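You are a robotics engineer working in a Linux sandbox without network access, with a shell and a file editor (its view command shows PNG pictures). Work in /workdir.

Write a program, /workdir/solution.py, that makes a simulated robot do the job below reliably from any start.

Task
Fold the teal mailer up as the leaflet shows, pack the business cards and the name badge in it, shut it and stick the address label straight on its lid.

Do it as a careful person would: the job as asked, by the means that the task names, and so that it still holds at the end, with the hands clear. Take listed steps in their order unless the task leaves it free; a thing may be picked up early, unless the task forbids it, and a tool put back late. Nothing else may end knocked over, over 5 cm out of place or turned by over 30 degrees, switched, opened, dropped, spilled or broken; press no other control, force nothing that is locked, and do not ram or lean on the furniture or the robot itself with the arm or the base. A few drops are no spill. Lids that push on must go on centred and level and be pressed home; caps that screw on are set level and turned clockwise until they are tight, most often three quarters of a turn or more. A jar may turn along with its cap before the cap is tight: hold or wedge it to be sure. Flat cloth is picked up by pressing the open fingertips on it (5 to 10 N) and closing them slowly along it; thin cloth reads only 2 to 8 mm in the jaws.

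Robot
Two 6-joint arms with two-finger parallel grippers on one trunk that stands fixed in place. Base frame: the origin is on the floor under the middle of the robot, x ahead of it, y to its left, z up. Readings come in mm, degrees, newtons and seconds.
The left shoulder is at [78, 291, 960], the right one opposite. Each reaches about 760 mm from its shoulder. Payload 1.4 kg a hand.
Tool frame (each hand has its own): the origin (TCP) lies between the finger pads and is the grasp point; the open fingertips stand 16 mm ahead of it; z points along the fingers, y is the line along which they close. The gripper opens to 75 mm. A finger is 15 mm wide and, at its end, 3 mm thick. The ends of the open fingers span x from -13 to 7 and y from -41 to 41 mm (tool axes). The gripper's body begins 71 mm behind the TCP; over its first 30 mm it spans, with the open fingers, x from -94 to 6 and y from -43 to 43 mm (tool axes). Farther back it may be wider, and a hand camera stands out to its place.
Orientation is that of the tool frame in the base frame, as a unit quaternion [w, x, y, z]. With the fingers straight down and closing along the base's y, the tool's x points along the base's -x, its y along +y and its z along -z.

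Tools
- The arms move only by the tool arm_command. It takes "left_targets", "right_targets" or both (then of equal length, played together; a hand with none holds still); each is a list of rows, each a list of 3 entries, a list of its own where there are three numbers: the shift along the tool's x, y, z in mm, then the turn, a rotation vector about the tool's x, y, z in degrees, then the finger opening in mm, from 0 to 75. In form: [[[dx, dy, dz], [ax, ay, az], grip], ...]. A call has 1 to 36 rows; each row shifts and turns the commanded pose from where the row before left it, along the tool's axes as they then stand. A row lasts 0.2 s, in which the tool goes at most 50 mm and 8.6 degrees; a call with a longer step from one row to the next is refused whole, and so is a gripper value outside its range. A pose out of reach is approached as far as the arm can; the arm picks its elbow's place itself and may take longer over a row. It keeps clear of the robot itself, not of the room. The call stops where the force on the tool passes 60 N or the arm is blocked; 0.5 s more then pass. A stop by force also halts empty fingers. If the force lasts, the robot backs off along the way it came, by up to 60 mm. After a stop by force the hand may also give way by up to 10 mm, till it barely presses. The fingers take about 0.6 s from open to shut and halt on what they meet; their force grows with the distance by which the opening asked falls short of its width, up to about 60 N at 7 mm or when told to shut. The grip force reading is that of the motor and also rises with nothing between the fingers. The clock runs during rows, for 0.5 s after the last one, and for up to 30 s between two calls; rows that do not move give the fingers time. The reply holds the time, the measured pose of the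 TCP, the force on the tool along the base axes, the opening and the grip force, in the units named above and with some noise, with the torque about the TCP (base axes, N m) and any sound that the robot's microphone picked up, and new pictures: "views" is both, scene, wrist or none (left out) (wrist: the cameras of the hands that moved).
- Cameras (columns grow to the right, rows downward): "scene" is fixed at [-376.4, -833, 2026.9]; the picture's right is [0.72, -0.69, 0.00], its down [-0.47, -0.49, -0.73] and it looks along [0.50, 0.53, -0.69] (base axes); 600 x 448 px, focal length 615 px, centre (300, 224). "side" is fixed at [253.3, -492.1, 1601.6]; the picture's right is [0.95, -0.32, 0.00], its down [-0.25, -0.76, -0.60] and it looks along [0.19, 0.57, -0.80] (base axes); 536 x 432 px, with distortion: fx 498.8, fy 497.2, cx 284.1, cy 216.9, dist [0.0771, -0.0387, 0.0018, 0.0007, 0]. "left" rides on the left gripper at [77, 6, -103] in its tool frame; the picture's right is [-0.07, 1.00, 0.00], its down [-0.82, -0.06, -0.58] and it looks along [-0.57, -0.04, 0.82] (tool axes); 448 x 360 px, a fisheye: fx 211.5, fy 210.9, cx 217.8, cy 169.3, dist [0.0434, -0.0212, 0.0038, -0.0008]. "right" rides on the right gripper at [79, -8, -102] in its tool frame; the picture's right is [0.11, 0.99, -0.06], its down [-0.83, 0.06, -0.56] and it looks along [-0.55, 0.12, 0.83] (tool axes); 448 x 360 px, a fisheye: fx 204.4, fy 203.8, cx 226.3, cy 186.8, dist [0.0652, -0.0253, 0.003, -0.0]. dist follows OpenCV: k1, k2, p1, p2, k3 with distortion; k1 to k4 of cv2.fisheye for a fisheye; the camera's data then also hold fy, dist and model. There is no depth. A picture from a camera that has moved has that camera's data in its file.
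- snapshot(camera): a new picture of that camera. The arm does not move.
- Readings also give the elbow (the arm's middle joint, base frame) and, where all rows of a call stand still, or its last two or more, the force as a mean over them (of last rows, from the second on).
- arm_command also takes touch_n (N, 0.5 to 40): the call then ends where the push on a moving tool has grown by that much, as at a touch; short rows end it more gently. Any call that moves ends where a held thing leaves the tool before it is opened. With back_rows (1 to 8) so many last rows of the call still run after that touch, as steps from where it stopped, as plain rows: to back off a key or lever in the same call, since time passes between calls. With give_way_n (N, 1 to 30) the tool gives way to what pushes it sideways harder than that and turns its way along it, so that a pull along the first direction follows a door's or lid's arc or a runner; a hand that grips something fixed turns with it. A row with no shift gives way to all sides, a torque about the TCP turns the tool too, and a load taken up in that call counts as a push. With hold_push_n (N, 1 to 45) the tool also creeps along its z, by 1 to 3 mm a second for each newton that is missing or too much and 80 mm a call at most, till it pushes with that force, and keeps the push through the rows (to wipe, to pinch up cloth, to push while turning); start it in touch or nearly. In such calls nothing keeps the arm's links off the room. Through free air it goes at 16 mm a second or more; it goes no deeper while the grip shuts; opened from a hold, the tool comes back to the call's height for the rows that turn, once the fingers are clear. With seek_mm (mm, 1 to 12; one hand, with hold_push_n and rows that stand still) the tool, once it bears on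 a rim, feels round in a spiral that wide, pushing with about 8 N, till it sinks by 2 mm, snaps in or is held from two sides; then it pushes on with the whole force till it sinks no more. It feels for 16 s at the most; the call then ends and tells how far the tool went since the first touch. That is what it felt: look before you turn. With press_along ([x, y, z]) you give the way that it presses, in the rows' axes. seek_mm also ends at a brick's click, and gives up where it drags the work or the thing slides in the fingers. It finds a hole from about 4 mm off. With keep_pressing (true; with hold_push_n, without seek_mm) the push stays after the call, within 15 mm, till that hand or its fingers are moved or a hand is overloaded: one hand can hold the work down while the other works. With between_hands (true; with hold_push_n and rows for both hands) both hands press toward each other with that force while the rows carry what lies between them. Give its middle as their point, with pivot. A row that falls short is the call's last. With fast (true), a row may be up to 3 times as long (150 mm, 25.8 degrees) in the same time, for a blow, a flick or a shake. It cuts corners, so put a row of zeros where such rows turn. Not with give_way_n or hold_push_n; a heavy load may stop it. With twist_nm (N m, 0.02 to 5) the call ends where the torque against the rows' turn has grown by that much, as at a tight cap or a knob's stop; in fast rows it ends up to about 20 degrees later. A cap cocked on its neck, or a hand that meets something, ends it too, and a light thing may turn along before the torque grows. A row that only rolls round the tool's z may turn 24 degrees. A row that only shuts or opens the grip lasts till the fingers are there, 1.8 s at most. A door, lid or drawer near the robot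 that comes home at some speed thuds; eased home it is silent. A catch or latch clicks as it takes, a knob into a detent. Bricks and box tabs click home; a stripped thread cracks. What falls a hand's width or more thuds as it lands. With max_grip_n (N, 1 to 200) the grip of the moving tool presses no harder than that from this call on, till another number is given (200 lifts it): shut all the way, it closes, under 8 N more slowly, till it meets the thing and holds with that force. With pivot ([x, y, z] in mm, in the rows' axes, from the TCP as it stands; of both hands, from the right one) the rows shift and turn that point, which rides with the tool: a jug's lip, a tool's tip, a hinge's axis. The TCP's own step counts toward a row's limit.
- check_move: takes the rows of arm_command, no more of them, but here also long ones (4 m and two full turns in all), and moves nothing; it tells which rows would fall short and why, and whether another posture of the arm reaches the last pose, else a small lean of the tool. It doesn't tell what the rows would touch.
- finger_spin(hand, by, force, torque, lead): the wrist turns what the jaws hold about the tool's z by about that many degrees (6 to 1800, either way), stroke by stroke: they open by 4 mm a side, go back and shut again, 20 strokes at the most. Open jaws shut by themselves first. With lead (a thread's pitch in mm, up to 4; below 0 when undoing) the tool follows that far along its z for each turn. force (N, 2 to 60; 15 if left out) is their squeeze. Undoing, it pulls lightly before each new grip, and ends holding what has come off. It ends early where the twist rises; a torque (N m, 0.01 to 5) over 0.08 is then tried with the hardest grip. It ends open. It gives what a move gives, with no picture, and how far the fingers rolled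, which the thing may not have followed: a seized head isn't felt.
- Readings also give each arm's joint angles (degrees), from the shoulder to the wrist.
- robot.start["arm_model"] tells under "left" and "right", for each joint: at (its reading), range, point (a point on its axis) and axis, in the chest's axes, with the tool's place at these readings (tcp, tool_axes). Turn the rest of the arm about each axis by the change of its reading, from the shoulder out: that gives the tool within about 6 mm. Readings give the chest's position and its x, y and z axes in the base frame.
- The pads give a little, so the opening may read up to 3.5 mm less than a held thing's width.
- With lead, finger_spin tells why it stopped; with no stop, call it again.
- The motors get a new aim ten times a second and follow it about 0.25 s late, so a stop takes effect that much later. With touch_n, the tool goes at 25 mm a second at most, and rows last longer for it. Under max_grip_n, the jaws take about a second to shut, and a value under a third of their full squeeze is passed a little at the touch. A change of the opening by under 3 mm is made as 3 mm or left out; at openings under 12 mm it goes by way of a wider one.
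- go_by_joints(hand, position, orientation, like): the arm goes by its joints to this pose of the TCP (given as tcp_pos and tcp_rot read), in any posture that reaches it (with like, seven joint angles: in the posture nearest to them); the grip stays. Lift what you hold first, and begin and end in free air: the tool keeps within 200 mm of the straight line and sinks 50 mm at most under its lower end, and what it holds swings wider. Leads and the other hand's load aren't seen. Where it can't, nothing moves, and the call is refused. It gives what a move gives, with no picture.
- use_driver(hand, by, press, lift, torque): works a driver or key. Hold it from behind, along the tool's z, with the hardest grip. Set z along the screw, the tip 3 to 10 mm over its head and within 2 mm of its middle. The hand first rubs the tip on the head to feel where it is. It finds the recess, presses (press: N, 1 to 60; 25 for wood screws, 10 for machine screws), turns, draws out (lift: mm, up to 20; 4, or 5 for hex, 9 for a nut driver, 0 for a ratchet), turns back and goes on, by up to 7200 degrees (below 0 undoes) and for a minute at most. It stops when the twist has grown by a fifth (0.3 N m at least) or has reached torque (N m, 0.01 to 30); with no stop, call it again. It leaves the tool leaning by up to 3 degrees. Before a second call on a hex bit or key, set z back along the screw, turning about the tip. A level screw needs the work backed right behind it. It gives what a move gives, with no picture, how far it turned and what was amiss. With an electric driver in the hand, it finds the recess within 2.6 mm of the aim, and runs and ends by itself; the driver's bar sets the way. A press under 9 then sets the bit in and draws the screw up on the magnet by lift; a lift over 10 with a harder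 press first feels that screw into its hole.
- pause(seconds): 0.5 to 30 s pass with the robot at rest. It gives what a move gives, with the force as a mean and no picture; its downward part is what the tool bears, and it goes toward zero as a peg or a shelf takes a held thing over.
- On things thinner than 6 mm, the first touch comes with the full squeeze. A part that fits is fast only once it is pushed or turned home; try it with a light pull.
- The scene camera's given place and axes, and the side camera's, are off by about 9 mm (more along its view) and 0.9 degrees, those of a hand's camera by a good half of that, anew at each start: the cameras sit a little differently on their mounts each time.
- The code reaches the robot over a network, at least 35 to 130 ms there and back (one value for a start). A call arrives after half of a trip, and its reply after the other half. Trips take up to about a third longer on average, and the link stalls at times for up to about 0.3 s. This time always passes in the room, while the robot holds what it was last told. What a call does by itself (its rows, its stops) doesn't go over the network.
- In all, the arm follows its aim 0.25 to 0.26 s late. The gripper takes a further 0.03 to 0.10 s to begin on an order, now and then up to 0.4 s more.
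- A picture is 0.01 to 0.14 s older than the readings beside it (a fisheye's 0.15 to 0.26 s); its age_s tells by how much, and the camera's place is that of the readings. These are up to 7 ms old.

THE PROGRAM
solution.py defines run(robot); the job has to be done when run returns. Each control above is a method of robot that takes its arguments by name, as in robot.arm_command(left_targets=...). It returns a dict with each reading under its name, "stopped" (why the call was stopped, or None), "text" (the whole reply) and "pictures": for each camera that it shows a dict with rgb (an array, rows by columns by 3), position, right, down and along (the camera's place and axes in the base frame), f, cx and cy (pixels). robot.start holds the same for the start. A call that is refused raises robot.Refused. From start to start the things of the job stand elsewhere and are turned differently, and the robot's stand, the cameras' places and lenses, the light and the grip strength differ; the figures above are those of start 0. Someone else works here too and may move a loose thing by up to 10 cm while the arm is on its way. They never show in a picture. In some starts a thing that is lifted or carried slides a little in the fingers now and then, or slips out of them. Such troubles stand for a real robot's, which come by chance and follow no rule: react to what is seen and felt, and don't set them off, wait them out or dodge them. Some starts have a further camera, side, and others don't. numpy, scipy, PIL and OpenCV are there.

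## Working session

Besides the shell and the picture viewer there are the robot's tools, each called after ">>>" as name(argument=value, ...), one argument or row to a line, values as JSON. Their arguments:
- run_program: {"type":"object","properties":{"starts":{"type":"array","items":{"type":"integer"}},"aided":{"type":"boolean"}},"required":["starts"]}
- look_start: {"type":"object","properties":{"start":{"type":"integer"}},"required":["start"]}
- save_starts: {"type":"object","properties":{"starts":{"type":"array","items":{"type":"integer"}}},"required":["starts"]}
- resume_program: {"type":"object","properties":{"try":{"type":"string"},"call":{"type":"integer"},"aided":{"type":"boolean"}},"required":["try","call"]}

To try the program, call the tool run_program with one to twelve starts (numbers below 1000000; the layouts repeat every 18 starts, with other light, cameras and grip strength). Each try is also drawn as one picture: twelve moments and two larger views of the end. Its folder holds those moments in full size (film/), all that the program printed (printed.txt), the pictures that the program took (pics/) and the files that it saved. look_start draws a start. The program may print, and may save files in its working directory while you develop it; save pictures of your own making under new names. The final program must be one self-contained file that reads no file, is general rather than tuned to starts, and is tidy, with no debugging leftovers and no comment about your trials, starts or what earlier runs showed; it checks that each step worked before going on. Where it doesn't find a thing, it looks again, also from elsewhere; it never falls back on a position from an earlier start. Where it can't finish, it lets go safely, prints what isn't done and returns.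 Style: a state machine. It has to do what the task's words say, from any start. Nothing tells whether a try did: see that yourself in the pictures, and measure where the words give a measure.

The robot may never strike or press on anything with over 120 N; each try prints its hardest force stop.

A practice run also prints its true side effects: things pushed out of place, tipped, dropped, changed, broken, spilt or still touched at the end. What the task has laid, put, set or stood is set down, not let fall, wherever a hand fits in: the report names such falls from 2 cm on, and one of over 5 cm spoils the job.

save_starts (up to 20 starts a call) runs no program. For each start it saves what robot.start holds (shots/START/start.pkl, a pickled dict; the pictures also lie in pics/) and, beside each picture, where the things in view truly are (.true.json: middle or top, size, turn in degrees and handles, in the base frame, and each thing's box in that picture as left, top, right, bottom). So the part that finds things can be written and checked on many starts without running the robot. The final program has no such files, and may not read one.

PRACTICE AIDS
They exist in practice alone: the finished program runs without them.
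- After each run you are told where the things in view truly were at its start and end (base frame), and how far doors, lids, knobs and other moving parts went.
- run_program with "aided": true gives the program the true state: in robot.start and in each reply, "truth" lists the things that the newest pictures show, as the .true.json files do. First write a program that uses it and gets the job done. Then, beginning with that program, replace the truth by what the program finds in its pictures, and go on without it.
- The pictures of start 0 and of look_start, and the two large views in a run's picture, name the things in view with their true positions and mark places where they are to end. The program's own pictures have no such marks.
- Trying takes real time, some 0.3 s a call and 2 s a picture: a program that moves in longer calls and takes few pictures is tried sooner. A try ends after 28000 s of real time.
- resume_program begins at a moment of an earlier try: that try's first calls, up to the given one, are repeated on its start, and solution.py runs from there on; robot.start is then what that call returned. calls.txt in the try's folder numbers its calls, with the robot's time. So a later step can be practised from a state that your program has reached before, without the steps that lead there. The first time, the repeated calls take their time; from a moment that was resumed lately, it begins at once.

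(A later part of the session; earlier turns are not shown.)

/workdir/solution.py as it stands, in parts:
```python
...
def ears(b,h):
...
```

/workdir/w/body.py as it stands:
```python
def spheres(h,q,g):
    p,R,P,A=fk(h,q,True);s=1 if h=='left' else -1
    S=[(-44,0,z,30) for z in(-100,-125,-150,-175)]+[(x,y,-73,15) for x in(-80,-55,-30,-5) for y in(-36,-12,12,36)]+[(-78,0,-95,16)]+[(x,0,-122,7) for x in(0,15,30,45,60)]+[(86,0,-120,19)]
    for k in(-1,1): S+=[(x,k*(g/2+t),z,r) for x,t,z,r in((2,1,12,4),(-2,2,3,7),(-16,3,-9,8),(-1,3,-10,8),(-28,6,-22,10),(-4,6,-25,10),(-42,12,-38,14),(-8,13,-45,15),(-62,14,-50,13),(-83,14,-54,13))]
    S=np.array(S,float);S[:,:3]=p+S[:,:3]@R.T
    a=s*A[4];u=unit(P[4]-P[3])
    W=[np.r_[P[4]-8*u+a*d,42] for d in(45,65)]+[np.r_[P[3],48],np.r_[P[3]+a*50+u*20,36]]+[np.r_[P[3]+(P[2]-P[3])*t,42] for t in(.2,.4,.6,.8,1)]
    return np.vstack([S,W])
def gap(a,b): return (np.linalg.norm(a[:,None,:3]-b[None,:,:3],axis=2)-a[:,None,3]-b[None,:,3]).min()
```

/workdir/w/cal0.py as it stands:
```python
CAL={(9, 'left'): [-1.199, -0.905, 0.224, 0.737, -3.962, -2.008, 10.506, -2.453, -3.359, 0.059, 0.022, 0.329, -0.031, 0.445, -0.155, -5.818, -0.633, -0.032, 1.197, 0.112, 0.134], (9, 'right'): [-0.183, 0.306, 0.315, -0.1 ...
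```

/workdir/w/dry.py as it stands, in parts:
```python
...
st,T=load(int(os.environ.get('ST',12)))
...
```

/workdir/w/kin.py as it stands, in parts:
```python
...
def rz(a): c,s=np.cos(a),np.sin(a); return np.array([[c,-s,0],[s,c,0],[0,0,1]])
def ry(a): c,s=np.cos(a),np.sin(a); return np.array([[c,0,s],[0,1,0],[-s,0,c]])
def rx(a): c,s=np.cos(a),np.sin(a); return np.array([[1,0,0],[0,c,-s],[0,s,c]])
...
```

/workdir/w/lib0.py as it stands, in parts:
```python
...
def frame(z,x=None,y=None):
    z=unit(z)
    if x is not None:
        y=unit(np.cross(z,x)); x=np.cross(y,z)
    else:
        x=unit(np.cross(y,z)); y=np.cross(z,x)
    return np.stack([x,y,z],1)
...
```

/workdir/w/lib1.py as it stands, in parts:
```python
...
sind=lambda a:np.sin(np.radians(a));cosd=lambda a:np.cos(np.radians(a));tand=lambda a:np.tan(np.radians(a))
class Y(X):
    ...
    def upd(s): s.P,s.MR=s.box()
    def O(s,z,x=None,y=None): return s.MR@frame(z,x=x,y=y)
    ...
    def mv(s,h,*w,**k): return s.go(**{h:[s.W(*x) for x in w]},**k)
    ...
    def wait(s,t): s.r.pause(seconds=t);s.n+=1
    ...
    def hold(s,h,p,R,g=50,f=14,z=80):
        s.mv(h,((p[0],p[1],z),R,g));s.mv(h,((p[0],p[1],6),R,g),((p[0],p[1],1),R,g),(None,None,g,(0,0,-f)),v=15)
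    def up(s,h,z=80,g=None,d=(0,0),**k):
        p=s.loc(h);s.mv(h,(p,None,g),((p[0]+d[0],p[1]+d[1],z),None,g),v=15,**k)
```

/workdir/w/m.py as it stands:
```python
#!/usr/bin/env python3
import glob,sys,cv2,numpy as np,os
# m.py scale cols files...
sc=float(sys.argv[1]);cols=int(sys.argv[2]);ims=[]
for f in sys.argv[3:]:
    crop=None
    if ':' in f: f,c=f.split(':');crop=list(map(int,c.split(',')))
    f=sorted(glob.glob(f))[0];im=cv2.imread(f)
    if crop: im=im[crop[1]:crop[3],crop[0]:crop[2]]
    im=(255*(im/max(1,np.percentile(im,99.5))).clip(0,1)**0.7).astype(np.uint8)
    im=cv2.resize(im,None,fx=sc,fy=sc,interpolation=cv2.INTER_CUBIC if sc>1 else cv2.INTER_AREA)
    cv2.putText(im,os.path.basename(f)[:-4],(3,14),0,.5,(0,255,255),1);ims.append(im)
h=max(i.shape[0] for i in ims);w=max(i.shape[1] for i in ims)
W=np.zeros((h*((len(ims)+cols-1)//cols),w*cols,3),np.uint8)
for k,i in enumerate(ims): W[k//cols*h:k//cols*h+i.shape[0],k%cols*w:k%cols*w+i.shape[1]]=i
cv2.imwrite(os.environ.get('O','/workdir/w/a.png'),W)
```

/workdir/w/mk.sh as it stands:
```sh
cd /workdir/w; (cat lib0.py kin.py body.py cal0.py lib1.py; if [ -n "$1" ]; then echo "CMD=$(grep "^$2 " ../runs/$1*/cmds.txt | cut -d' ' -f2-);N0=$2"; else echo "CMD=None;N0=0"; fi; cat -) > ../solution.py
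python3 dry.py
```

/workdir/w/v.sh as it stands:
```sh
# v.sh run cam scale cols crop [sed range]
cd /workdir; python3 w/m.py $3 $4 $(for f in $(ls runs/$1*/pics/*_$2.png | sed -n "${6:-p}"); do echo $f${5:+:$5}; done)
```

```bash
cd /workdir; cat > /tmp/m.txt <<'E'
def main(robot):
    b=Y(robot,12)
    b.up(R,20,d=(50,0));b.up(R,90,0,d=(40,0));b.upd()
    Q=b.O([0,.1,-1],[1,0,0])
    b.mv(L,((-50,-62,100),Q,30),((-50,-60,32),Q,30),(None,None,0),(None,None,0),(None,None,0),views='both')
    c=np.array([415,10,758.]);b.MR=rz(-np.pi/2);b.P=lambda x,y,z:c+b.MR@[x,y,z]
    Q=b.O([0,.1,-1],[1,0,0])
    b.mv(L,((-50,-60,34),Q,0),v=10,w=3)
    b.mv(L,(None,None,30),(None,None,30),((-50,-66,90),Q,30),((-170,-90,100),Q,0),views='both');b.upd()
    b.hold(R,(180,0),b.O([-.6,.0,-1],[1,0,0]),z=50)
    ears(b,L)
E
cat w/steps.txt /tmp/m.txt | sh w/mk.sh 023 90
```

```text
#93  l e0,0,0 F0,-1,0 w0.0 MARGIN -32  M 351 18 758 -79 0 bw=82 fw=84 lfe=-6 rfe=-6
#94  l e0,0,0 F0,-1,0 w0.0 MARGIN -29
#95  l e0,0,0 F0,-1,0 w0.0 MARGIN -10  M 351 18 758 -79 0 bw=82 fw=84 lfe=-6 rfe=-6
#98  l e0,0,0 F0,-1,0 w0.0 MARGIN -8
#99  l e0,0,0 F0,-1,0 w0.0 MARGIN -6  M 351 18 758 -79 0 bw=82 fw=84 lfe=-6 rfe=-6
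```

```bash
cd /workdir; sed -i 's/Q=b.O(\[0,.1,-1\],\[1,0,0\])/Q=b.O([0,.1,-1],[-1,0,0])/' /tmp/m.txt; cat w/steps.txt /tmp/m.txt | M='(415,10,758,-90)' sh w/mk.sh 023 90
```

```text
(no output)
```

>>> resume_program(
  try="023_start12",
  call=90,
  aided=true,
)

```text
start 12: the program ran to its end; ended at 587 s after 18 calls; force stops 0; side effects: post box right inner is still touched; picture: runs/025_start12/film.png
truly, at the start (base frame, mm): teal mailer middle [423.0, -19.0, 758.0], turned -85.0 degrees; business cards middle [555.0, -256.0, 767.0], turned -146.0 degrees; teal mailer inside top [427.0, -19.0, 759.0], turned -85.0 degrees; name badge middle [410.0, -282.0, 765.0], turned 55.0 degrees; address label middle [616.0, 239.0, 833.0], turned -124.0 degrees; name slat middle [331.0, -508.0, 774.0], turned -96.0 degrees; name slat middle [369.0, -512.0, 774.0], turned -96.0 degrees; teal mailer left front ear middle [331.0, 96.0, 758.0], turned to -0.0 degrees (shut 90.0, open 0.0); name slat middle [407.0, -516.0, 774.0], turned -96.0 degrees; teal mailer front wall middle [340.0, -26.0, 758.0], turned to 0.0 degrees (shut 90.0, open 0.0); slat holder middle [426.0, -518.0, 764.0], turned -96.0 degrees; name slat middle [445.0, -520.0, 774.0], turned -96.0 degrees; teal mailer left outer wall middle [412.0, 111.0, 758.0], turned to 0.0 degrees (shut 90.0, open 0.0); teal mailer left wall top middle [409.0, 142.0, 758.0], turned to 0.0 degrees (shut 90.0, open 0.0); teal mailer left inner wall middle [407.0, 172.0, 758.0], turned to 0.0 degrees (shut 90.0, open 0.0); name slat middle [483.0, -525.0, 774.0], turned -96.0 degrees
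truly, at the end (base frame, mm): teal mailer middle [415.0, 9.0, 758.0], turned -91.0 degrees; business cards middle [555.0, -256.0, 767.0], turned -146.0 degrees; teal mailer inside top [419.0, 9.0, 759.0], turned -91.0 degrees; name badge middle [410.0, -283.0, 765.0], turned 55.0 degrees; address label middle [616.0, 238.0, 832.0], turned -123.0 degrees; teal mailer right inner wall middle [410.0, -183.0, 758.0], turned to 0.2 degrees (shut 90.0, open 0.0); teal mailer left wall top middle [418.0, 170.0, 758.0], turned to -0.1 degrees (shut 90.0, open 0.0); teal mailer right wall top middle [411.0, -152.0, 758.0], turned to -0.1 degrees (shut 90.0, open 0.0); teal mailer left outer wall middle [418.0, 139.0, 758.0], turned to 0.0 degrees (shut 90.0, open 0.0); teal mailer left inner wall middle [419.0, 201.0, 758.0], turned to 0.1 degrees (shut 90.0, open 0.0); teal mailer right outer wall middle [412.0, -121.0, 758.0], turned to -0.0 degrees (shut 90.0, open 0.0); teal mailer left front ear middle [374.0, 107.0, 793.0], turned to 92.4 degrees (shut 90.0, open 0.0); teal mailer left back ear middle [460.0, 112.0, 792.0], turned to 75.6 degrees (shut 90.0, open 0.0); teal mailer right back ear middle [477.0, -115.0, 784.0], turned to -1.2 degrees (shut 90.0, open 0.0); teal mailer right front ear middle [344.0, -112.0, 783.0], turned to -6.3 degrees (shut 90.0, open 0.0); teal mailer left lid wing middle [512.0, 121.0, 865.0], turned to 1.3 degrees (shut 90.0, open 0.0)
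truly, parts that move: teal mailer left front ear turns from 90 (shut) to 0 (open) degrees: -0 at the start, -6.3 to 155.1 on the way, 92.4 at the end; teal mailer front wall turns from 90 (shut) to 0 (open) degrees: 0 at the start, 0 to 84.2 on the way, 67.1 at the end; teal mailer left outer wall turns from 90 (shut) to 0 (open) degrees: 0 at the start, 0 to 0.1 on the way, 0 at the end; teal mailer left wall top turns from 90 (shut) to 0 (open) degrees: 0 at the start, -0.2 to 0 on the way, -0.1 at the end; teal mailer left inner wall turns from 90 (shut) to 0 (open) degrees: 0 at the start, 0 to 0.2 on the way, 0.1 at the end; teal mailer right outer wall turns from 90 (shut) to 0 (open) degrees: -0 at the start, -0 to 0.1 on the way, -0 at the end; teal mailer right wall top turns from 90 (shut) to 0 (open) degrees: 0.2 at the start, -0.2 to 0.2 on the way, -0.1 at the end; teal mailer right inner wall turns from 90 (shut) to 0 (open) degrees: 0 at the start, 0 to 0.2 on the way, 0.2 at the end
```

```bash
cd /workdir; cat runs/025*/out.txt; sh w/v.sh 025 side 1 4 200,100,536,432
```

```text
#91  r e-3,0,-2 F1,0,-2 w50.2 
#92  r e-1,1,-2 F0,0,0 w0.0 
#93  l e0,-4,0 F0,0,3 w1.5  M 347 15 758 -79 0 bw=81 fw=84 lfe=-6 rfe=-6
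#94  l e-3,-4,-2 F-2,2,2 w1.5 
#95  l e-1,-1,-2 F2,-1,0 w0.0  M 410 9 758 -90 0 lfe=-6 rfe=-6
#96  r e2,1,2 F0,-1,0 w50.2 
#97  r e0,-1,1 F0,-1,17 w50.0 
#98  l e-2,-1,1 F-1,1,3 w0.0 
#99  l e-2,2,-2 F0,1,1 w0.0  M 410 9 758 -90 0 fw=84 lfe=101 rfe=-6
#100  l e-2,9,-1 F-1,5,4 w0.0  M 410 9 758 -90 0 lfe=49 rfe=-6
#101  l e-2,1,-6 F0,1,1 w0.0  M 410 9 758 -90 0 bw=78 lbe=95 lfe=49 rfe=-6
#102  l e0,-2,-3 F2,1,-1 w56.0  M 410 10 758 -90 0 lbe=46 lfe=49 rfe=-6
#103  l e-10,4,0 F-2,3,2 w55.9  M 415 9 758 -91 0 lbe=77 lfe=76 rfe=-6
#104  l e-5,2,-2 F0,1,1 w56.0  M 415 9 758 -91 0 fw=69 lbe=109 lfe=140 rfe=-6
#105  l e-2,6,-3 F0,1,0 w65.9  M 415 9 758 -91 0 fw=67 lbe=122 lfe=150 rfe=-6
#106  l e-1,5,-2 F-2,1,1 w74.9  M 415 9 758 -91 0 fw=67 lbe=127 lfe=155 rfe=-6
#108  l e1,-1,-5 F0,0,0 w55.9  M 415 9 758 -91 0 lbe=76 lfe=92 rfe=-6ls: cannot access 'runs/025*/pics/*_side.png': No such file or directory
Traceback (most recent call last):
  File "/workdir/w/m.py", line 13, in <module>
    h=max(i.shape[0] for i in ims);w=max(i.shape[1] for i in ims)
ValueError: max() iterable argument is empty
```

```bash
cd /workdir; ls runs/025*/pics; sh w/v.sh 025 left 0.9 3
```

```text
125_left.json
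125_left.png
125_scene.json
125_scene.png
127_left.json
127_left.png
127_scene.json
127_scene.png
131_left.json
131_left.png
131_scene.json
131_scene.png
132_left.json
132_left.png
133_left.json
133_left.png
133_scene.json
133_scene.png
134_left.json
134_left.png
135_left.json
135_left.png
135_scene.json
135_scene.png
136_left.json
136_left.png
136_scene.json
136_scene.png
137_left.json
137_left.png
137_scene.json
137_scene.png
138_left.json
138_left.png
138_scene.json
138_scene.png
140_left.json
140_left.png
140_scene.json
140_scene.png
```

View /workdir/w/a.png

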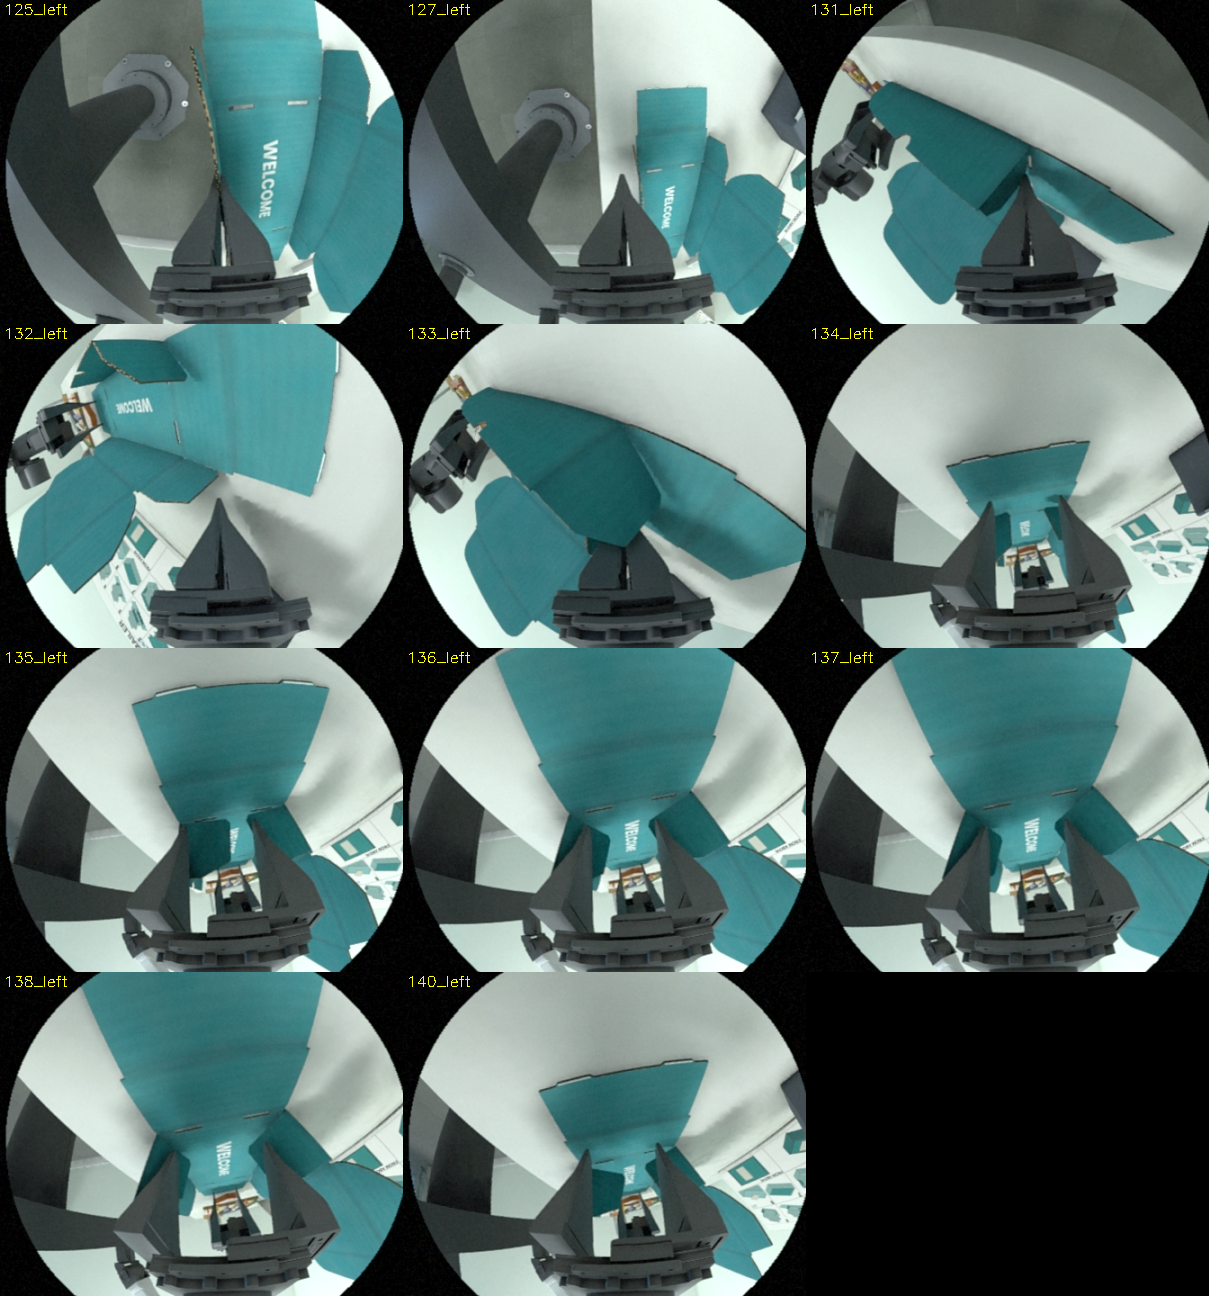

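```bash
cd /workdir; cat > w/steps.txt <<'E'
L,R='left','right'
def ears(b,h):
    s=-1 if h==L else 1
    Q=lambda a,c:b.O([-s*a,c,-1],[0,-1,0])
    z=12
    b.mv(h,((s*165,-90,80),Q(.8,.75),0),((s*138,-78,z),Q(.8,.75),0))
    b.mv(h,*[((s*x,y,z),Q(.8,c),0) for x,y,c in((137,-50,.75),(130,-32,.75),(115,-22,.7),(92,-18,.5),(70,-24,.35))],v=10,views='both')
    b.wait(8)
    b.mv(h,((s*92,-5,z),Q(.9,.35),0),((s*175,-5,z),Q(.9,.2),0),((s*185,20,z),Q(.9,.1),0),((s*175,85,z),None,0),((s*138,80,z),None,0),views='wrist')
    b.mv(h,*[((s*x,y,z),Q(.9,c),0) for x,y,c in((137,55,.1),(130,36,.1),(115,24,.6),(92,18,.8),(70,24,.9))],v=10,views='both')
    b.wait(8)
    b.mv(h,((s*92,0,z),Q(.9,.6),0),((s*175,0,z),Q(.9,.35),0),views='both')
def pinch(b,h):
    s=-1 if h==L else 1
    Q=b.O([-s*.75,0,-1],[s,0,0])
    b.mv(h,((s*100,-66,100),Q,36),((s*55,-64,34),Q,36),((s*55,-57,32),Q,0),(None,None,0),(None,None,0),(None,None,0,(0,0,-5)),views='both')
def fork(b,s,phi,f=22):
    z=np.array([-s*sind(phi)*cosd(f),sind(f),-cosd(phi)*cosd(f)]);return b.O(z,[0,-1,0])
def side(b,h):
    s=-1 if h==L else 1
    b.mv(h,*[((s*(103+95*cosd(a)),0,95*sind(a)),fork(b,s,50),0) for a in(15,30,45,60,75,90)],v=12,views='both')
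    for phi,g,z in((50,50,45),(25,50,45),(5,48,42),(0,38,28),(0,25,18),(0,0,18)):
        b.mv(h,((s*(104-g/2*cosd(phi)-(g==0)*6),0,z+g/2*sind(phi)),fork(b,s,phi),g),(None,None,g),(None,None,g),v=8,w=5,views='both')
E
cat > /tmp/m.txt <<'E'
def main(robot):
    b=Y(robot,12)
    b.mv(L,((-150,0,90),None,36))
    pinch(b,L)
    b.up(R,20);b.up(R,80,0,views='wrist');b.upd()
    ears(b,R);b.upd()
    b.mv(R,((250,0,30),fork(b,1,50),0),((250,0,5),None,0))
    Q=b.O([.75,0,-1],[-1,0,0])
    b.mv(L,((-55,-57,32+24),b.MR@ry(np.radians(-7))@b.MR.T@Q,0),v=10,views='both')
    b.mv(R,((200,0,5),None,0),v=15,views='both')
    b.mv(L,((-55,-57,32),Q,0),(None,None,0,(0,0,-5)),v=10,views='both');b.upd()
    side(b,R)
    b.mv(R,(None,None,40),(None,None,40),(None,None,40),views='both')
E
cat w/steps.txt /tmp/m.txt | sh w/mk.sh 025 108
```

```text
(no output)
```

>>> resume_program(
  try="025_start12",
  call=108,
  aided=true,
)

```text
start 12: the program ran to its end; ended at 648 s after 23 calls; force stops 0; side effects: post box front is still touched; post box right front ear is still touched; picture: runs/026_start12/film.png
truly, at the start (base frame, mm): teal mailer middle [423.0, -19.0, 758.0], turned -85.0 degrees; business cards middle [555.0, -256.0, 767.0], turned -146.0 degrees; teal mailer inside top [427.0, -19.0, 759.0], turned -85.0 degrees; name badge middle [410.0, -282.0, 765.0], turned 55.0 degrees; address label middle [616.0, 239.0, 833.0], turned -124.0 degrees; name slat middle [331.0, -508.0, 774.0], turned -96.0 degrees; name slat middle [369.0, -512.0, 774.0], turned -96.0 degrees; teal mailer left front ear middle [331.0, 96.0, 758.0], turned to -0.0 degrees (shut 90.0, open 0.0); name slat middle [407.0, -516.0, 774.0], turned -96.0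 degrees; teal mailer front wall middle [340.0, -26.0, 758.0], turned to 0.0 degrees (shut 90.0, open 0.0); slat holder middle [426.0, -518.0, 764.0], turned -96.0 degrees; name slat middle [445.0, -520.0, 774.0], turned -96.0 degrees; teal mailer left outer wall middle [412.0, 111.0, 758.0], turned to 0.0 degrees (shut 90.0, open 0.0); teal mailer left wall top middle [409.0, 142.0, 758.0], turned to 0.0 degrees (shut 90.0, open 0.0); teal mailer left inner wall middle [407.0, 172.0, 758.0], turned to 0.0 degrees (shut 90.0, open 0.0); name slat middle [483.0, -525.0, 774.0], turned -96.0 degrees
truly, at the end (base frame, mm): teal mailer middle [409.0, 7.0, 758.0], turned -91.0 degrees; business cards middle [555.0, -256.0, 767.0], turned -146.0 degrees; teal mailer inside top [413.0, 7.0, 759.0], turned -91.0 degrees; name badge middle [417.0, -237.0, 765.0], turned 55.0 degrees; address label middle [616.0, 238.0, 832.0], turned -123.0 degrees; teal mailer right front ear middle [370.0, -106.0, 786.0], turned to 49.3 degrees (shut 90.0, open 0.0); teal mailer right outer wall middle [407.0, -123.0, 758.0], turned to -0.0 degrees (shut 90.0, open 0.0); teal mailer left front ear middle [379.0, 105.0, 786.0], turned to 92.2 degrees (shut 90.0, open 0.0); teal mailer right back ear middle [448.0, -98.0, 791.0], turned to 75.4 degrees (shut 90.0, open 0.0); teal mailer right wall top middle [406.0, -154.0, 759.0], turned to 24.1 degrees (shut 90.0, open 0.0); teal mailer front wall middle [354.0, 8.0, 787.0], turned to 89.9 degrees (shut 90.0, open 0.0); teal mailer right inner wall middle [406.0, -182.0, 771.0], turned to -0.9 degrees (shut 90.0, open 0.0); teal mailer left outer wall middle [411.0, 137.0, 759.0], turned to 0.8 degrees (shut 90.0, open 0.0); teal mailer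 left back ear middle [451.0, 111.0, 791.0], turned to 75.5 degrees (shut 90.0, open 0.0); teal mailer left wall top middle [411.0, 169.0, 759.0], turned to 0.3 degrees (shut 90.0, open 0.0); teal mailer back wall middle [473.0, 6.0, 786.0], turned to 72.4 degrees (shut 90.0, open 0.0)
truly, parts that move: teal mailer left front ear turns from 90 (shut) to 0 (open) degrees: -0 at the start, -6.3 to 155.1 on the way, 92.2 at the end; teal mailer front wall turns from 90 (shut) to 0 (open) degrees: 0 at the start, 0 to 90.3 on the way, 89.9 at the end; teal mailer left outer wall turns from 90 (shut) to 0 (open) degrees: 0 at the start, 0 to 4.5 on the way, 0.8 at the end; teal mailer left wall top turns from 90 (shut) to 0 (open) degrees: 0 at the start, -0.2 to 0.3 on the way, 0.3 at the end; teal mailer left inner wall turns from 90 (shut) to 0 (open) degrees: 0 at the start, 0 to 0.2 on the way, 0.2 at the end; teal mailer right outer wall turns from 90 (shut) to 0 (open) degrees: -0 at the start, -0.5 to 4.6 on the way, -0 at the end; teal mailer right wall top turns from 90 (shut) to 0 (open) degrees: 0.2 at the start, -0.2 to 24.1 on the way, 24.1 at the end; teal mailer right inner wall turns from 90 (shut) to 0 (open) degrees: 0 at the start, -0.9 to 8.9 on the way, -0.9 at the end
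```

```bash
cd /workdir; cat runs/026*/out.txt; sh w/v.sh 026 right 0.7 4
```

```text
#109  l e-2,-3,-7 F-1,0,-1 w35.9 
#110  l e-2,0,3 F-1,2,8 w1.6  M 412 9 758 -90 0 bw=69 fw=90 lbe=76 lfe=92 rfe=-6
#111  r e-3,0,-4 F0,0,0 w50.2 
#112  r e-1,0,-3 F-1,1,-1 w0.0  M 412 9 758 -90 0 fw=90 lbe=76 lfe=92 rfe=-6
#113  r e-2,-1,0 F-2,-1,2 w0.0 
#114  r e1,-5,0 F-2,-1,1 w0.0  M 412 9 758 -90 0 bw=69 fw=90 lbe=76 lfe=92 rfe=132
#116  r e-1,-3,-2 F1,-1,1 w0.0  M 412 9 758 -91 0 fw=90 lbe=76 lfe=92 rfe=77
#117  r e2,-5,0 F1,-1,0 w0.0  M 412 9 758 -91 0 bw=72 fw=90 lbe=76 lfe=92 rbe=128 rfe=86
#119  r e-1,-1,-1 F0,1,0 w0.0  M 411 8 758 -91 0 bw=72 fw=90 lbe=76 lfe=92 rbe=75 rfe=62
#120  r e5,3,10 F0,0,4 w0.0 
#121  l e-3,2,-7 F-1,0,0 w1.6  M 405 5 773 -91 7 bw=72 fw=86 lbe=76 lfe=92 low=4 rfe=62
#122  r e4,0,5 F1,-1,2 w0.0  M 405 5 773 -91 7 bw=72 fw=86 lbe=76 lfe=92 low=4 rbe=75 rfe=62
#123  l e-1,0,3 F-2,1,12 w1.6  M 408 7 759 -91 0 bw=72 fw=90 lbe=76 lfe=92 rbe=75 rfe=62 riw=9 row=5 rwt=10
#124  r e-2,-1,-3 F-1,0,0 w0.0  M 409 7 758 -91 0 fw=90 lbe=76 lfe=92 rbe=75 rfe=62 rwt=24
#125  r e1,-1,2 F0,0,0 w50.2  M 409 7 758 -91 0 fw=90 lbe=76 lfe=92 rbe=75 rfe=62 rwt=24
#126  r e1,-1,1 F-1,-1,-1 w50.2  M 409 7 758 -91 0 fw=90 lbe=76 lfe=92 rbe=75 rfe=62 rwt=24
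#127  r e0,-1,0 F-1,0,0 w47.2  M 409 7 758 -91 0 bw=72 fw=90 lbe=76 lfe=92 rbe=75 rfe=62 rwt=24
#128  r e0,-1,2 F0,0,0 w38.2  M 409 7 758 -91 0 bw=72 fw=90 lbe=76 lfe=92 rbe=75 rfe=62 rwt=24
#129  r e0,1,3 F0,0,1 w25.2  M 409 7 758 -91 0 bw=72 fw=90 lbe=76 lfe=92 rbe=75 rfe=62 rwt=24
#130  r e-1,-1,-2 F0,0,0 w0.0  M 409 7 758 -91 0 bw=72 fw=90 lbe=76 lfe=92 rbe=75 rfe=62 rwt=24
#131  r e-1,-1,-1 F0,0,-1 w40.0  M 409 7 758 -91 0 bw=72 fw=90 lbe=76 lfe=92 rbe=75 rfe=49 rwt=24
```

View /workdir/w/a.png

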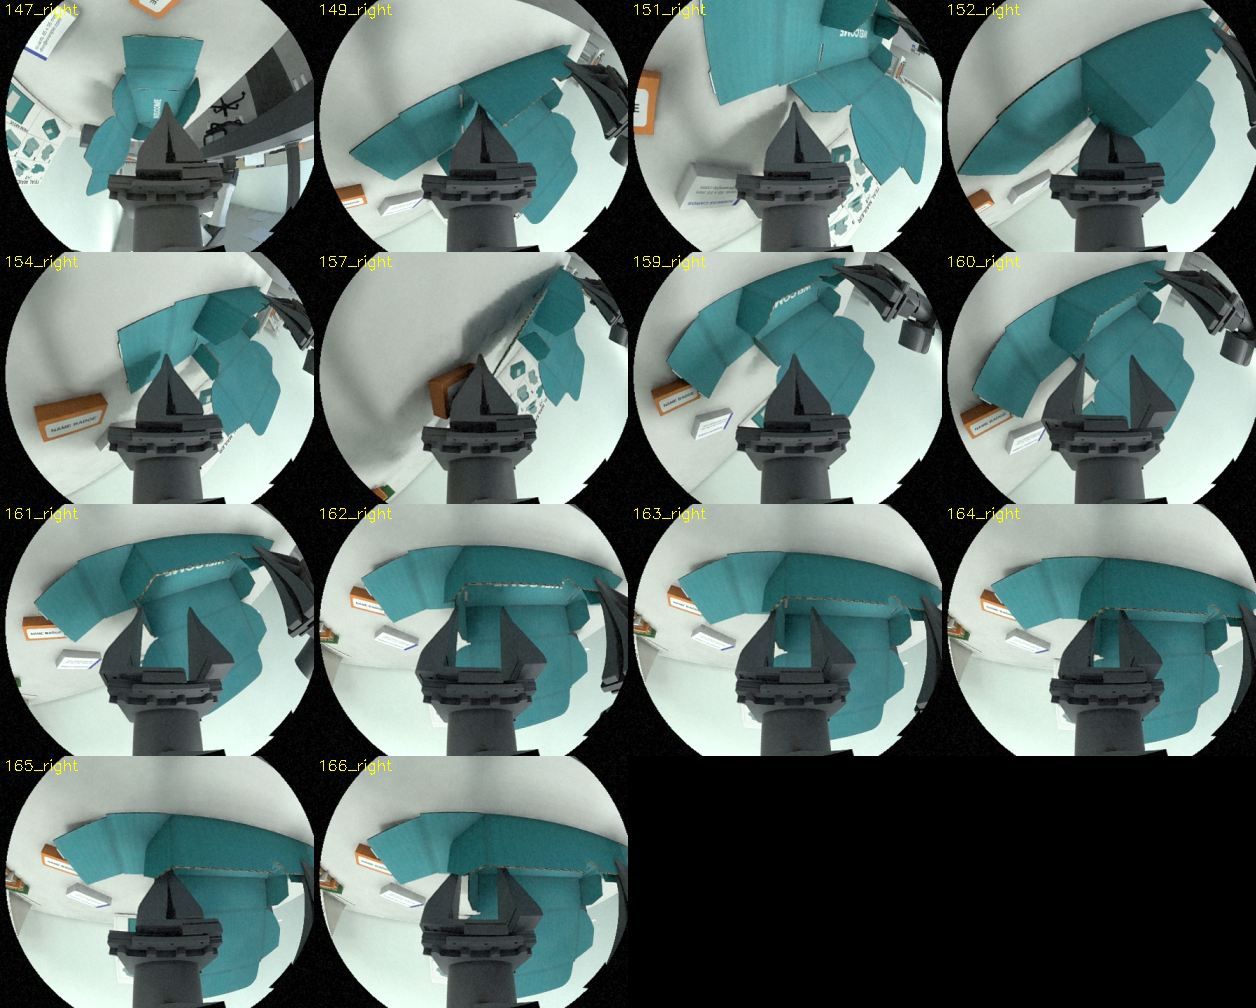

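```bash
cd /workdir; cat >> w/steps.txt <<'E'
def wallpose(b,s,a,roll=0,lift=0):
    A=rx(np.radians(90-a));Bq=ry(np.radians(roll))
    return Bq@(A@[s*55,0,32]+[0,-55,0])+[0,0,lift],b.MR@Bq@A@frame([-s*.75,0,-1],x=[s,0,0]),0
def raise_side(b,h):
    s=-1 if h==L else 1;o=R if h==L else L
    Q=b.O([-s*.3,1,-.8],[s,0,0])
    b.mv(h,((s*170,-90,60),Q,0),((s*150,-80,6),Q,0))
    b.mv(o,wallpose(b,-s,72),wallpose(b,-s,72,-s*7,32),v=10,views='both')
    b.mv(h,((s*150,-35,6),Q,0),v=15,views='both')
    b.mv(o,wallpose(b,-s,72),(None,None,0,(0,0,-5)),v=10,views='both');b.upd()
    for A in((20,35),(50,),(65,),(78,)): b.mv(h,*[((s*(103+48*cosd(a)),-35,48*sind(a)-8),Q,0) for a in A],v=8,views='both')
    b.mv(o,wallpose(b,-s,90)+((0,0,-5),),v=10,views='both');b.upd()
    b.mv(h,((s*150,-50,20),Q,0),((s*190,-80,30),Q,0),((s*210,-60,40),fork(b,s,50),0),((s*200,0,45),fork(b,s,50),0),views='both')
def side(b,h):
    s=-1 if h==L else 1
    b.mv(h,*[((s*(103+95*cosd(a)),0,95*sind(a)),fork(b,s,50),0) for a in(45,60,75,90)],v=12,views='both')
    for phi,g,z in((50,50,45),(25,50,45),(5,48,42),(0,38,28),(0,25,18),(0,0,18)):
        b.mv(h,((s*(104-g/2*cosd(phi)-(g==0)*6),0,z+g/2*sind(phi)),fork(b,s,phi),g),(None,None,g),(None,None,g),v=8,w=5,views='both')
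E
cat > /tmp/m.txt <<'E'
def main(robot):
    b=Y(robot,12)
    b.mv(R,((72,10,30),None,0),((75,0,70),None,0),v=10,views='both');b.upd()
    raise_side(b,R)
    side(b,R)
    b.mv(R,(None,None,40),(None,None,40),(None,None,40),views='both')
E
cat w/steps.txt /tmp/m.txt | sh w/mk.sh 026 117
```

```text
(no output)
```

```bash
cd /workdir; sed -i 's/b=Y(robot,12)/b=Y(robot,12);b.wait(8)/' /tmp/m.txt; cat w/steps.txt /tmp/m.txt | sh w/mk.sh 026 117
```

```text
(no output)
```

>>> resume_program(
  try="026_start12",
  call=117,
  aided=true,
)

```text
start 12: the program ran to its end; ended at 663 s after 20 calls; force stops 0; side effects: post box front is still touched; post box right inner is still touched; picture: runs/027_start12/film.png
truly, at the start (base frame, mm): teal mailer middle [423.0, -19.0, 758.0], turned -85.0 degrees; business cards middle [555.0, -256.0, 767.0], turned -146.0 degrees; teal mailer inside top [427.0, -19.0, 759.0], turned -85.0 degrees; name badge middle [410.0, -282.0, 765.0], turned 55.0 degrees; address label middle [616.0, 239.0, 833.0], turned -124.0 degrees; name slat middle [331.0, -508.0, 774.0], turned -96.0 degrees; name slat middle [369.0, -512.0, 774.0], turned -96.0 degrees; teal mailer left front ear middle [331.0, 96.0, 758.0], turned to -0.0 degrees (shut 90.0, open 0.0); name slat middle [407.0, -516.0, 774.0], turned -96.0 degrees; teal mailer front wall middle [340.0, -26.0, 758.0], turned to 0.0 degrees (shut 90.0, open 0.0); slat holder middle [426.0, -518.0, 764.0], turned -96.0 degrees; name slat middle [445.0, -520.0, 774.0], turned -96.0 degrees; teal mailer left outer wall middle [412.0, 111.0, 758.0], turned to 0.0 degrees (shut 90.0, open 0.0); teal mailer left wall top middle [409.0, 142.0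, 758.0], turned to 0.0 degrees (shut 90.0, open 0.0); teal mailer left inner wall middle [407.0, 172.0, 758.0], turned to 0.0 degrees (shut 90.0, open 0.0); name slat middle [483.0, -525.0, 774.0], turned -96.0 degrees
truly, at the end (base frame, mm): teal mailer middle [424.0, 9.0, 758.0], turned -89.0 degrees; business cards middle [555.0, -256.0, 767.0], turned -146.0 degrees; teal mailer inside top [428.0, 9.0, 759.0], turned -89.0 degrees; name badge middle [410.0, -283.0, 765.0], turned 55.0 degrees; address label middle [616.0, 238.0, 832.0], turned -123.0 degrees; teal mailer right inner wall middle [426.0, -68.0, 804.0], turned to 103.5 degrees (shut 90.0, open 0.0); teal mailer right wall top middle [426.0, -91.0, 819.0], turned to 23.8 degrees (shut 90.0, open 0.0); teal mailer right outer wall middle [426.0, -92.0, 787.0], turned to 89.4 degrees (shut 90.0, open 0.0); teal mailer right front ear middle [395.0, -90.0, 786.0], turned to 89.5 degrees (shut 90.0, open 0.0); teal mailer right back ear middle [467.0, -89.0, 792.0], turned to 89.3 degrees (shut 90.0, open 0.0); teal mailer left front ear middle [390.0, 106.0, 786.0], turned to 92.2 degrees (shut 90.0, open 0.0); teal mailer front wall middle [368.0, 8.0, 787.0], turned to 88.9 degrees (shut 90.0, open 0.0); teal mailer left outer wall middle [421.0, 139.0, 759.0], turned to 0.8 degrees (shut 90.0, open 0.0); teal mailer left back ear middle [463.0, 114.0, 792.0], turned to 75.5 degrees (shut 90.0, open 0.0); teal mailer right lid wing middle [516.0, -103.0, 866.0], turned to 0.0 degrees (shut 90.0, open 0.0); teal mailer back wall middle [488.0, 10.0, 786.0], turned to 71.9 degrees (shut 90.0, open 0.0)
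truly, parts that move: teal mailer left front ear turns from 90 (shut) to 0 (open) degrees: -0 at the start, -0 to 92.4 on the way, 92.2 at the end; teal mailer front wall turns from 90 (shut) to 0 (open) degrees: 0 at the start, 0 to 90.3 on the way, 88.9 at the end; teal mailer left outer wall turns from 90 (shut) to 0 (open) degrees: 0 at the start, 0 to 3.3 on the way, 0.8 at the end; teal mailer left wall top turns from 90 (shut) to 0 (open) degrees: 0 at the start, -0.1 to 1.1 on the way, 1.1 at the end; teal mailer left inner wall turns from 90 (shut) to 0 (open) degrees: 0 at the start, 0 to 0.9 on the way, 0.9 at the end; teal mailer right inner wall turns from 90 (shut) to 0 (open) degrees: 0.2 at the start, 0.2 to 117.2 on the way, 103.5 at the end; teal mailer right wall top turns from 90 (shut) to 0 (open) degrees: -0.1 at the start, -0.2 to 50.6 on the way, 23.8 at the end; teal mailer right outer wall turns from 90 (shut) to 0 (open) degrees: -0 at the start, -0 to 90.4 on the way, 89.4 at the end
```

```bash
cd /workdir; cat runs/027*/out.txt; sh w/v.sh 027 right 0.7 4
```

```text
#119  r e2,-2,-2 F1,0,-1 w0.0  M 411 8 758 -91 0 bw=72 fw=90 lbe=76 lfe=92 rbe=76 rfe=77
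#120  r e0,-2,2 F0,0,1 w0.0 
#121  l e-2,0,-5 F2,-1,-1 w1.6  M 409 8 775 -91 7 fw=68 lbe=76 lfe=92 low=3 rbe=75 rfe=77
#122  r e-1,0,1 F-1,-1,1 w0.0  M 409 8 775 -91 7 fw=68 lbe=76 lfe=92 low=3 rbe=75 rfe=77
#123  l e4,-3,3 F-2,0,6 w1.6  M 418 5 760 -90 1 fw=71 lbe=76 lfe=92 rbe=75 rfe=77 row=17
#124  r e-11,-5,-14 F-1,0,-2 w0.0  M 419 5 760 -89 1 fw=70 lbe=76 lfe=92 rbe=75 rfe=77 row=18
#125  r e-12,-8,-14 F-1,0,-4 w0.0  M 420 6 760 -89 1 fw=70 lbe=76 lfe=92 rbe=75 rfe=77 row=29
#126  r e-10,-12,-14 F0,-1,-2 w0.0  M 422 9 759 -89 0 fw=70 lbe=76 lfe=92 rbe=75 rfe=77 row=42
#127  r e-9,-14,-13 F-2,-1,-1 w0.0  M 423 11 758 -89 0 fw=70 lbe=76 lfe=92 rbe=75 rfe=77 row=52
#128  l e3,2,1 F-2,3,8 w1.6  M 424 9 758 -89 0 bw=72 fw=89 lbe=76 lfe=92 rbe=75 rfe=87 row=53
#129  r e0,-3,0 F-2,0,2 w0.0  M 424 9 758 -89 0 bw=72 fw=89 lbe=76 lfe=92 rbe=75 rfe=82 row=24 rwt=2
#130  r e-1,-3,-3 F1,-2,0 w0.0  M 424 9 758 -89 0 fw=89 lbe=76 lfe=92 rbe=87 rfe=89 riw=6 row=83 rwt=6
#131  r e4,0,8 F0,0,2 w50.3  M 424 9 758 -89 0 fw=89 lbe=76 lfe=92 rbe=93 rfe=90 riw=15 row=90 rwt=26
#132  r e3,-1,4 F-1,-1,2 w50.2  M 424 9 758 -89 0 fw=89 lbe=76 lfe=92 rbe=97 rfe=90 riw=27 row=90 rwt=51
#133  r e3,-3,7 F-2,-2,1 w47.2  M 424 9 758 -89 0 bw=71 fw=89 lbe=76 lfe=92 rbe=94 rfe=90 riw=67 row=90 rwt=40
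#134  r e5,2,14 F-2,-2,5 w38.1  M 424 9 758 -89 0 bw=71 fw=89 lbe=76 lfe=92 rbe=92 rfe=90 riw=94 row=90 rwt=28
#135  r e6,5,23 F-1,-2,11 w28.1  M 424 9 758 -89 0 bw=71 fw=89 lbe=76 lfe=92 rbe=90 rfe=90 riw=111 row=90 rwt=20
#136  r e6,7,23 F-2,-1,8 w20.2  M 424 9 758 -89 0 bw=72 fw=89 lbe=76 lfe=92 rbe=90 rfe=90 riw=117 row=90 rwt=24
#137  r e9,12,20 F0,0,4 w40.0  M 424 9 758 -89 0 bw=72 fw=89 lbe=76 lfe=92 rbe=89 rfe=90 riw=104 row=89 rwt=24
```

View /workdir/w/a.png

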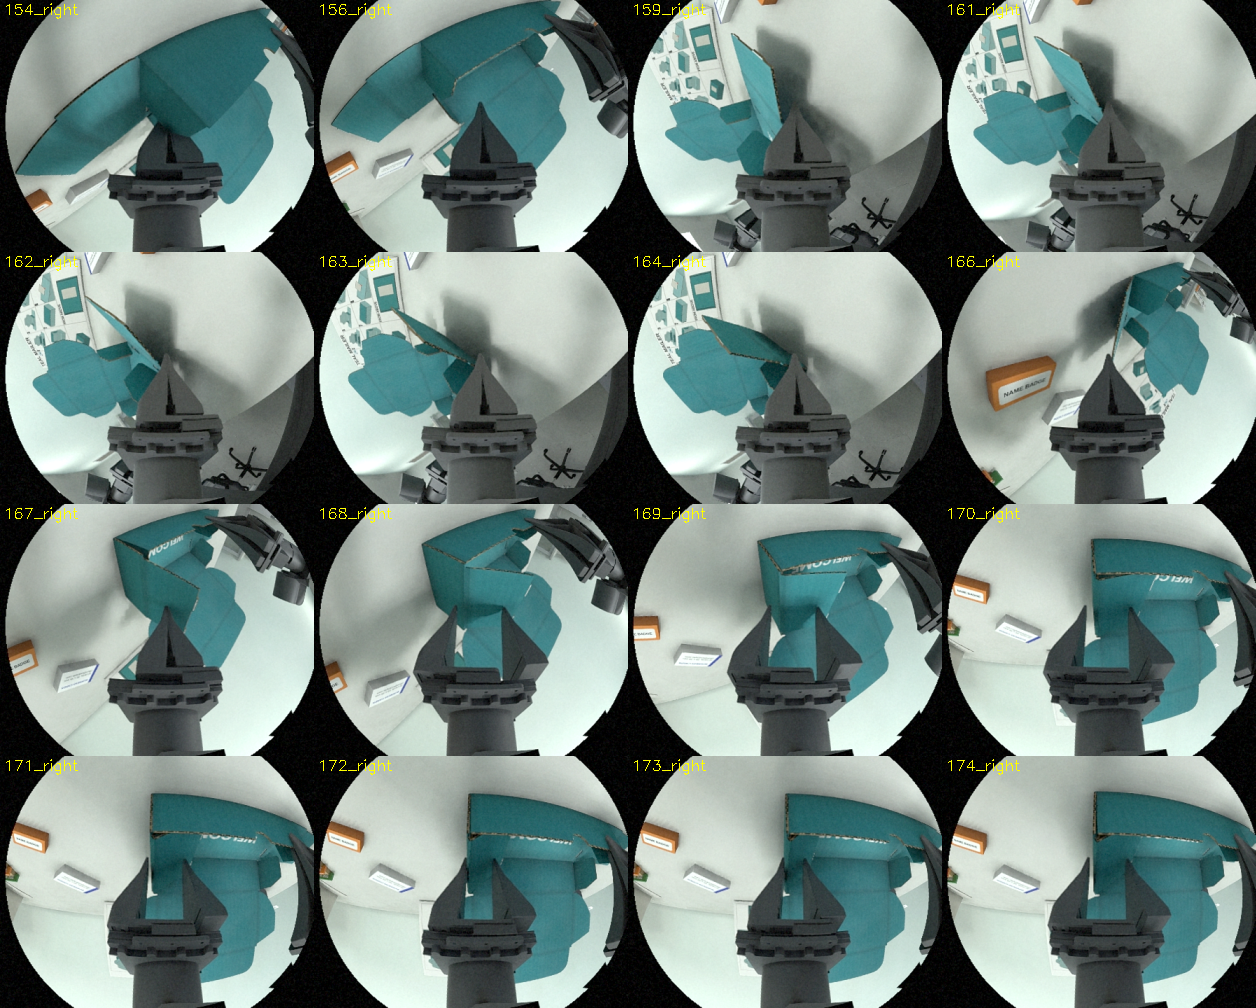

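```bash
cd /workdir; cat > /tmp/m.txt <<'E'
def main(robot):
    b=Y(robot,12);s=1
    b.mv(R,*[((s*(103+95*cosd(a)),0,95*sind(a)),fork(b,s,50),0) for a in(45,60,75,85)],v=12,views='both')
    Q=b.O([-1,-.1,-.8],[0,-1,0])
    b.mv(R,((190,20,120),Q,0),((180,120,120),Q,0),((120,120,120),Q,0))
    b.mv(R,((120,45,120),Q,0),v=10,views='both')
    b.mv(R,((120,90,120),Q,0),((190,90,120),Q,0),((200,0,90),fork(b,s,50),0),((190,0,50),fork(b,s,50),0),v=15,views='both')
    side(b,R)
    b.mv(R,(None,None,40),(None,None,40),(None,None,40),views='both')
E
cat w/steps.txt /tmp/m.txt | sh w/mk.sh 027 129
```

```text
#131  r e0,0,0 F0,-1,0 w0.0 MARGIN -37
#132  r e0,0,0 F0,-1,0 w0.0 MARGIN -19  M 424 9 758 -89 0 bw=72 fw=89 lbe=76 lfe=92 rbe=75
#133  r e0,0,0 F0,-1,0 w0.0 MARGIN -11  M 424 9 758 -89 0 bw=72 fw=89 lbe=76 lfe=92 rbe=75
```

>>> resume_program(
  try="027_start12",
  call=129,
  aided=true,
)

```text
start 12: the program ran to its end; ended at 653 s after 2 calls; force stops 0; side effects: post box front is still touched; picture: runs/028_start12/film.png
truly, at the start (base frame, mm): teal mailer middle [423.0, -19.0, 758.0], turned -85.0 degrees; business cards middle [555.0, -256.0, 767.0], turned -146.0 degrees; teal mailer inside top [427.0, -19.0, 759.0], turned -85.0 degrees; name badge middle [410.0, -282.0, 765.0], turned 55.0 degrees; address label middle [616.0, 239.0, 833.0], turned -124.0 degrees; name slat middle [331.0, -508.0, 774.0], turned -96.0 degrees; name slat middle [369.0, -512.0, 774.0], turned -96.0 degrees; teal mailer left front ear middle [331.0, 96.0, 758.0], turned to -0.0 degrees (shut 90.0, open 0.0); name slat middle [407.0, -516.0, 774.0], turned -96.0 degrees; teal mailer front wall middle [340.0, -26.0, 758.0], turned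 to 0.0 degrees (shut 90.0, open 0.0); slat holder middle [426.0, -518.0, 764.0], turned -96.0 degrees; name slat middle [445.0, -520.0, 774.0], turned -96.0 degrees; teal mailer left outer wall middle [412.0, 111.0, 758.0], turned to 0.0 degrees (shut 90.0, open 0.0); teal mailer left wall top middle [409.0, 142.0, 758.0], turned to 0.0 degrees (shut 90.0, open 0.0); teal mailer left inner wall middle [407.0, 172.0, 758.0], turned to 0.0 degrees (shut 90.0, open 0.0); name slat middle [483.0, -525.0, 774.0], turned -96.0 degrees
truly, at the end (base frame, mm): teal mailer middle [424.0, 9.0, 758.0], turned -89.0 degrees; business cards middle [555.0, -256.0, 767.0], turned -146.0 degrees; teal mailer inside top [428.0, 9.0, 759.0], turned -89.0 degrees; name badge middle [410.0, -283.0, 765.0], turned 55.0 degrees; address label middle [616.0, 238.0, 832.0], turned -123.0 degrees; teal mailer left front ear middle [390.0, 106.0, 786.0], turned to 92.2 degrees (shut 90.0, open 0.0); teal mailer front wall middle [368.0, 8.0, 787.0], turned to 88.8 degrees (shut 90.0, open 0.0); teal mailer right lid wing middle [518.0, -103.0, 865.0], turned to 0.0 degrees (shut 90.0, open 0.0); teal mailer left outer wall middle [421.0, 139.0, 759.0], turned to 0.8 degrees (shut 90.0, open 0.0); teal mailer left back ear middle [463.0, 114.0, 792.0], turned to 75.5 degrees (shut 90.0, open 0.0); teal mailer right inner wall middle [428.0, -167.0, 810.0], turned to 1.0 degrees (shut 90.0, open 0.0); teal mailer left wall top middle [420.0, 170.0, 759.0], turned to 1.1 degrees (shut 90.0, open 0.0); teal mailer right wall top middle [427.0, -142.0, 792.0], turned to 0.9 degrees (shut 90.0, open 0.0); teal mailer back wall middle [488.0, 10.0, 786.0], turned to 70.8 degrees (shut 90.0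, open 0.0); teal mailer right back ear middle [468.0, -94.0, 792.0], turned to 75.4 degrees (shut 90.0, open 0.0); teal mailer left inner wall middle [419.0, 201.0, 761.0], turned to 0.9 degrees (shut 90.0, open 0.0)
truly, parts that move: teal mailer left front ear turns from 90 (shut) to 0 (open) degrees: -0 at the start, -0 to 92.3 on the way, 92.2 at the end; teal mailer front wall turns from 90 (shut) to 0 (open) degrees: 0 at the start, 0 to 90.2 on the way, 88.8 at the end; teal mailer left outer wall turns from 90 (shut) to 0 (open) degrees: 0 at the start, 0 to 3.3 on the way, 0.8 at the end; teal mailer left wall top turns from 90 (shut) to 0 (open) degrees: 0 at the start, -0.1 to 1.1 on the way, 1.1 at the end; teal mailer left inner wall turns from 90 (shut) to 0 (open) degrees: 0 at the start, 0 to 0.9 on the way, 0.9 at the end; teal mailer right back ear turns from 90 (shut) to 0 (open) degrees: 127.7 at the start, 75.4 to 128.2 on the way, 75.4 at the end; teal mailer right front ear turns from 90 (shut) to 0 (open) degrees: 85.7 at the start, 77.3 to 88.6 on the way, 88.6 at the end; teal mailer right outer wall turns from 90 (shut) to 0 (open) degrees: 0 at the start, 0 to 78.2 on the way, 78.2 at the end
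```

```bash
cd /workdir; cat runs/028*/out.txt; sh w/v.sh 028 right 0.7 4
```

```text
#130  r e-1,-2,-3 F0,-1,0 w0.0  M 424 9 758 -89 0 fw=89 lbe=76 lfe=92 rbe=85 rfe=89 riw=5 row=78 rwt=6
#131  r e-46,-70,1 F-2,0,0 w0.0 MARGIN -37  right hand out of reach, approached as far as the arm can: row 7 (row 7: joint 4 at its end (1 is at the shoulder); short by 25.0 mm and 0.0 degrees)
ABORT
```

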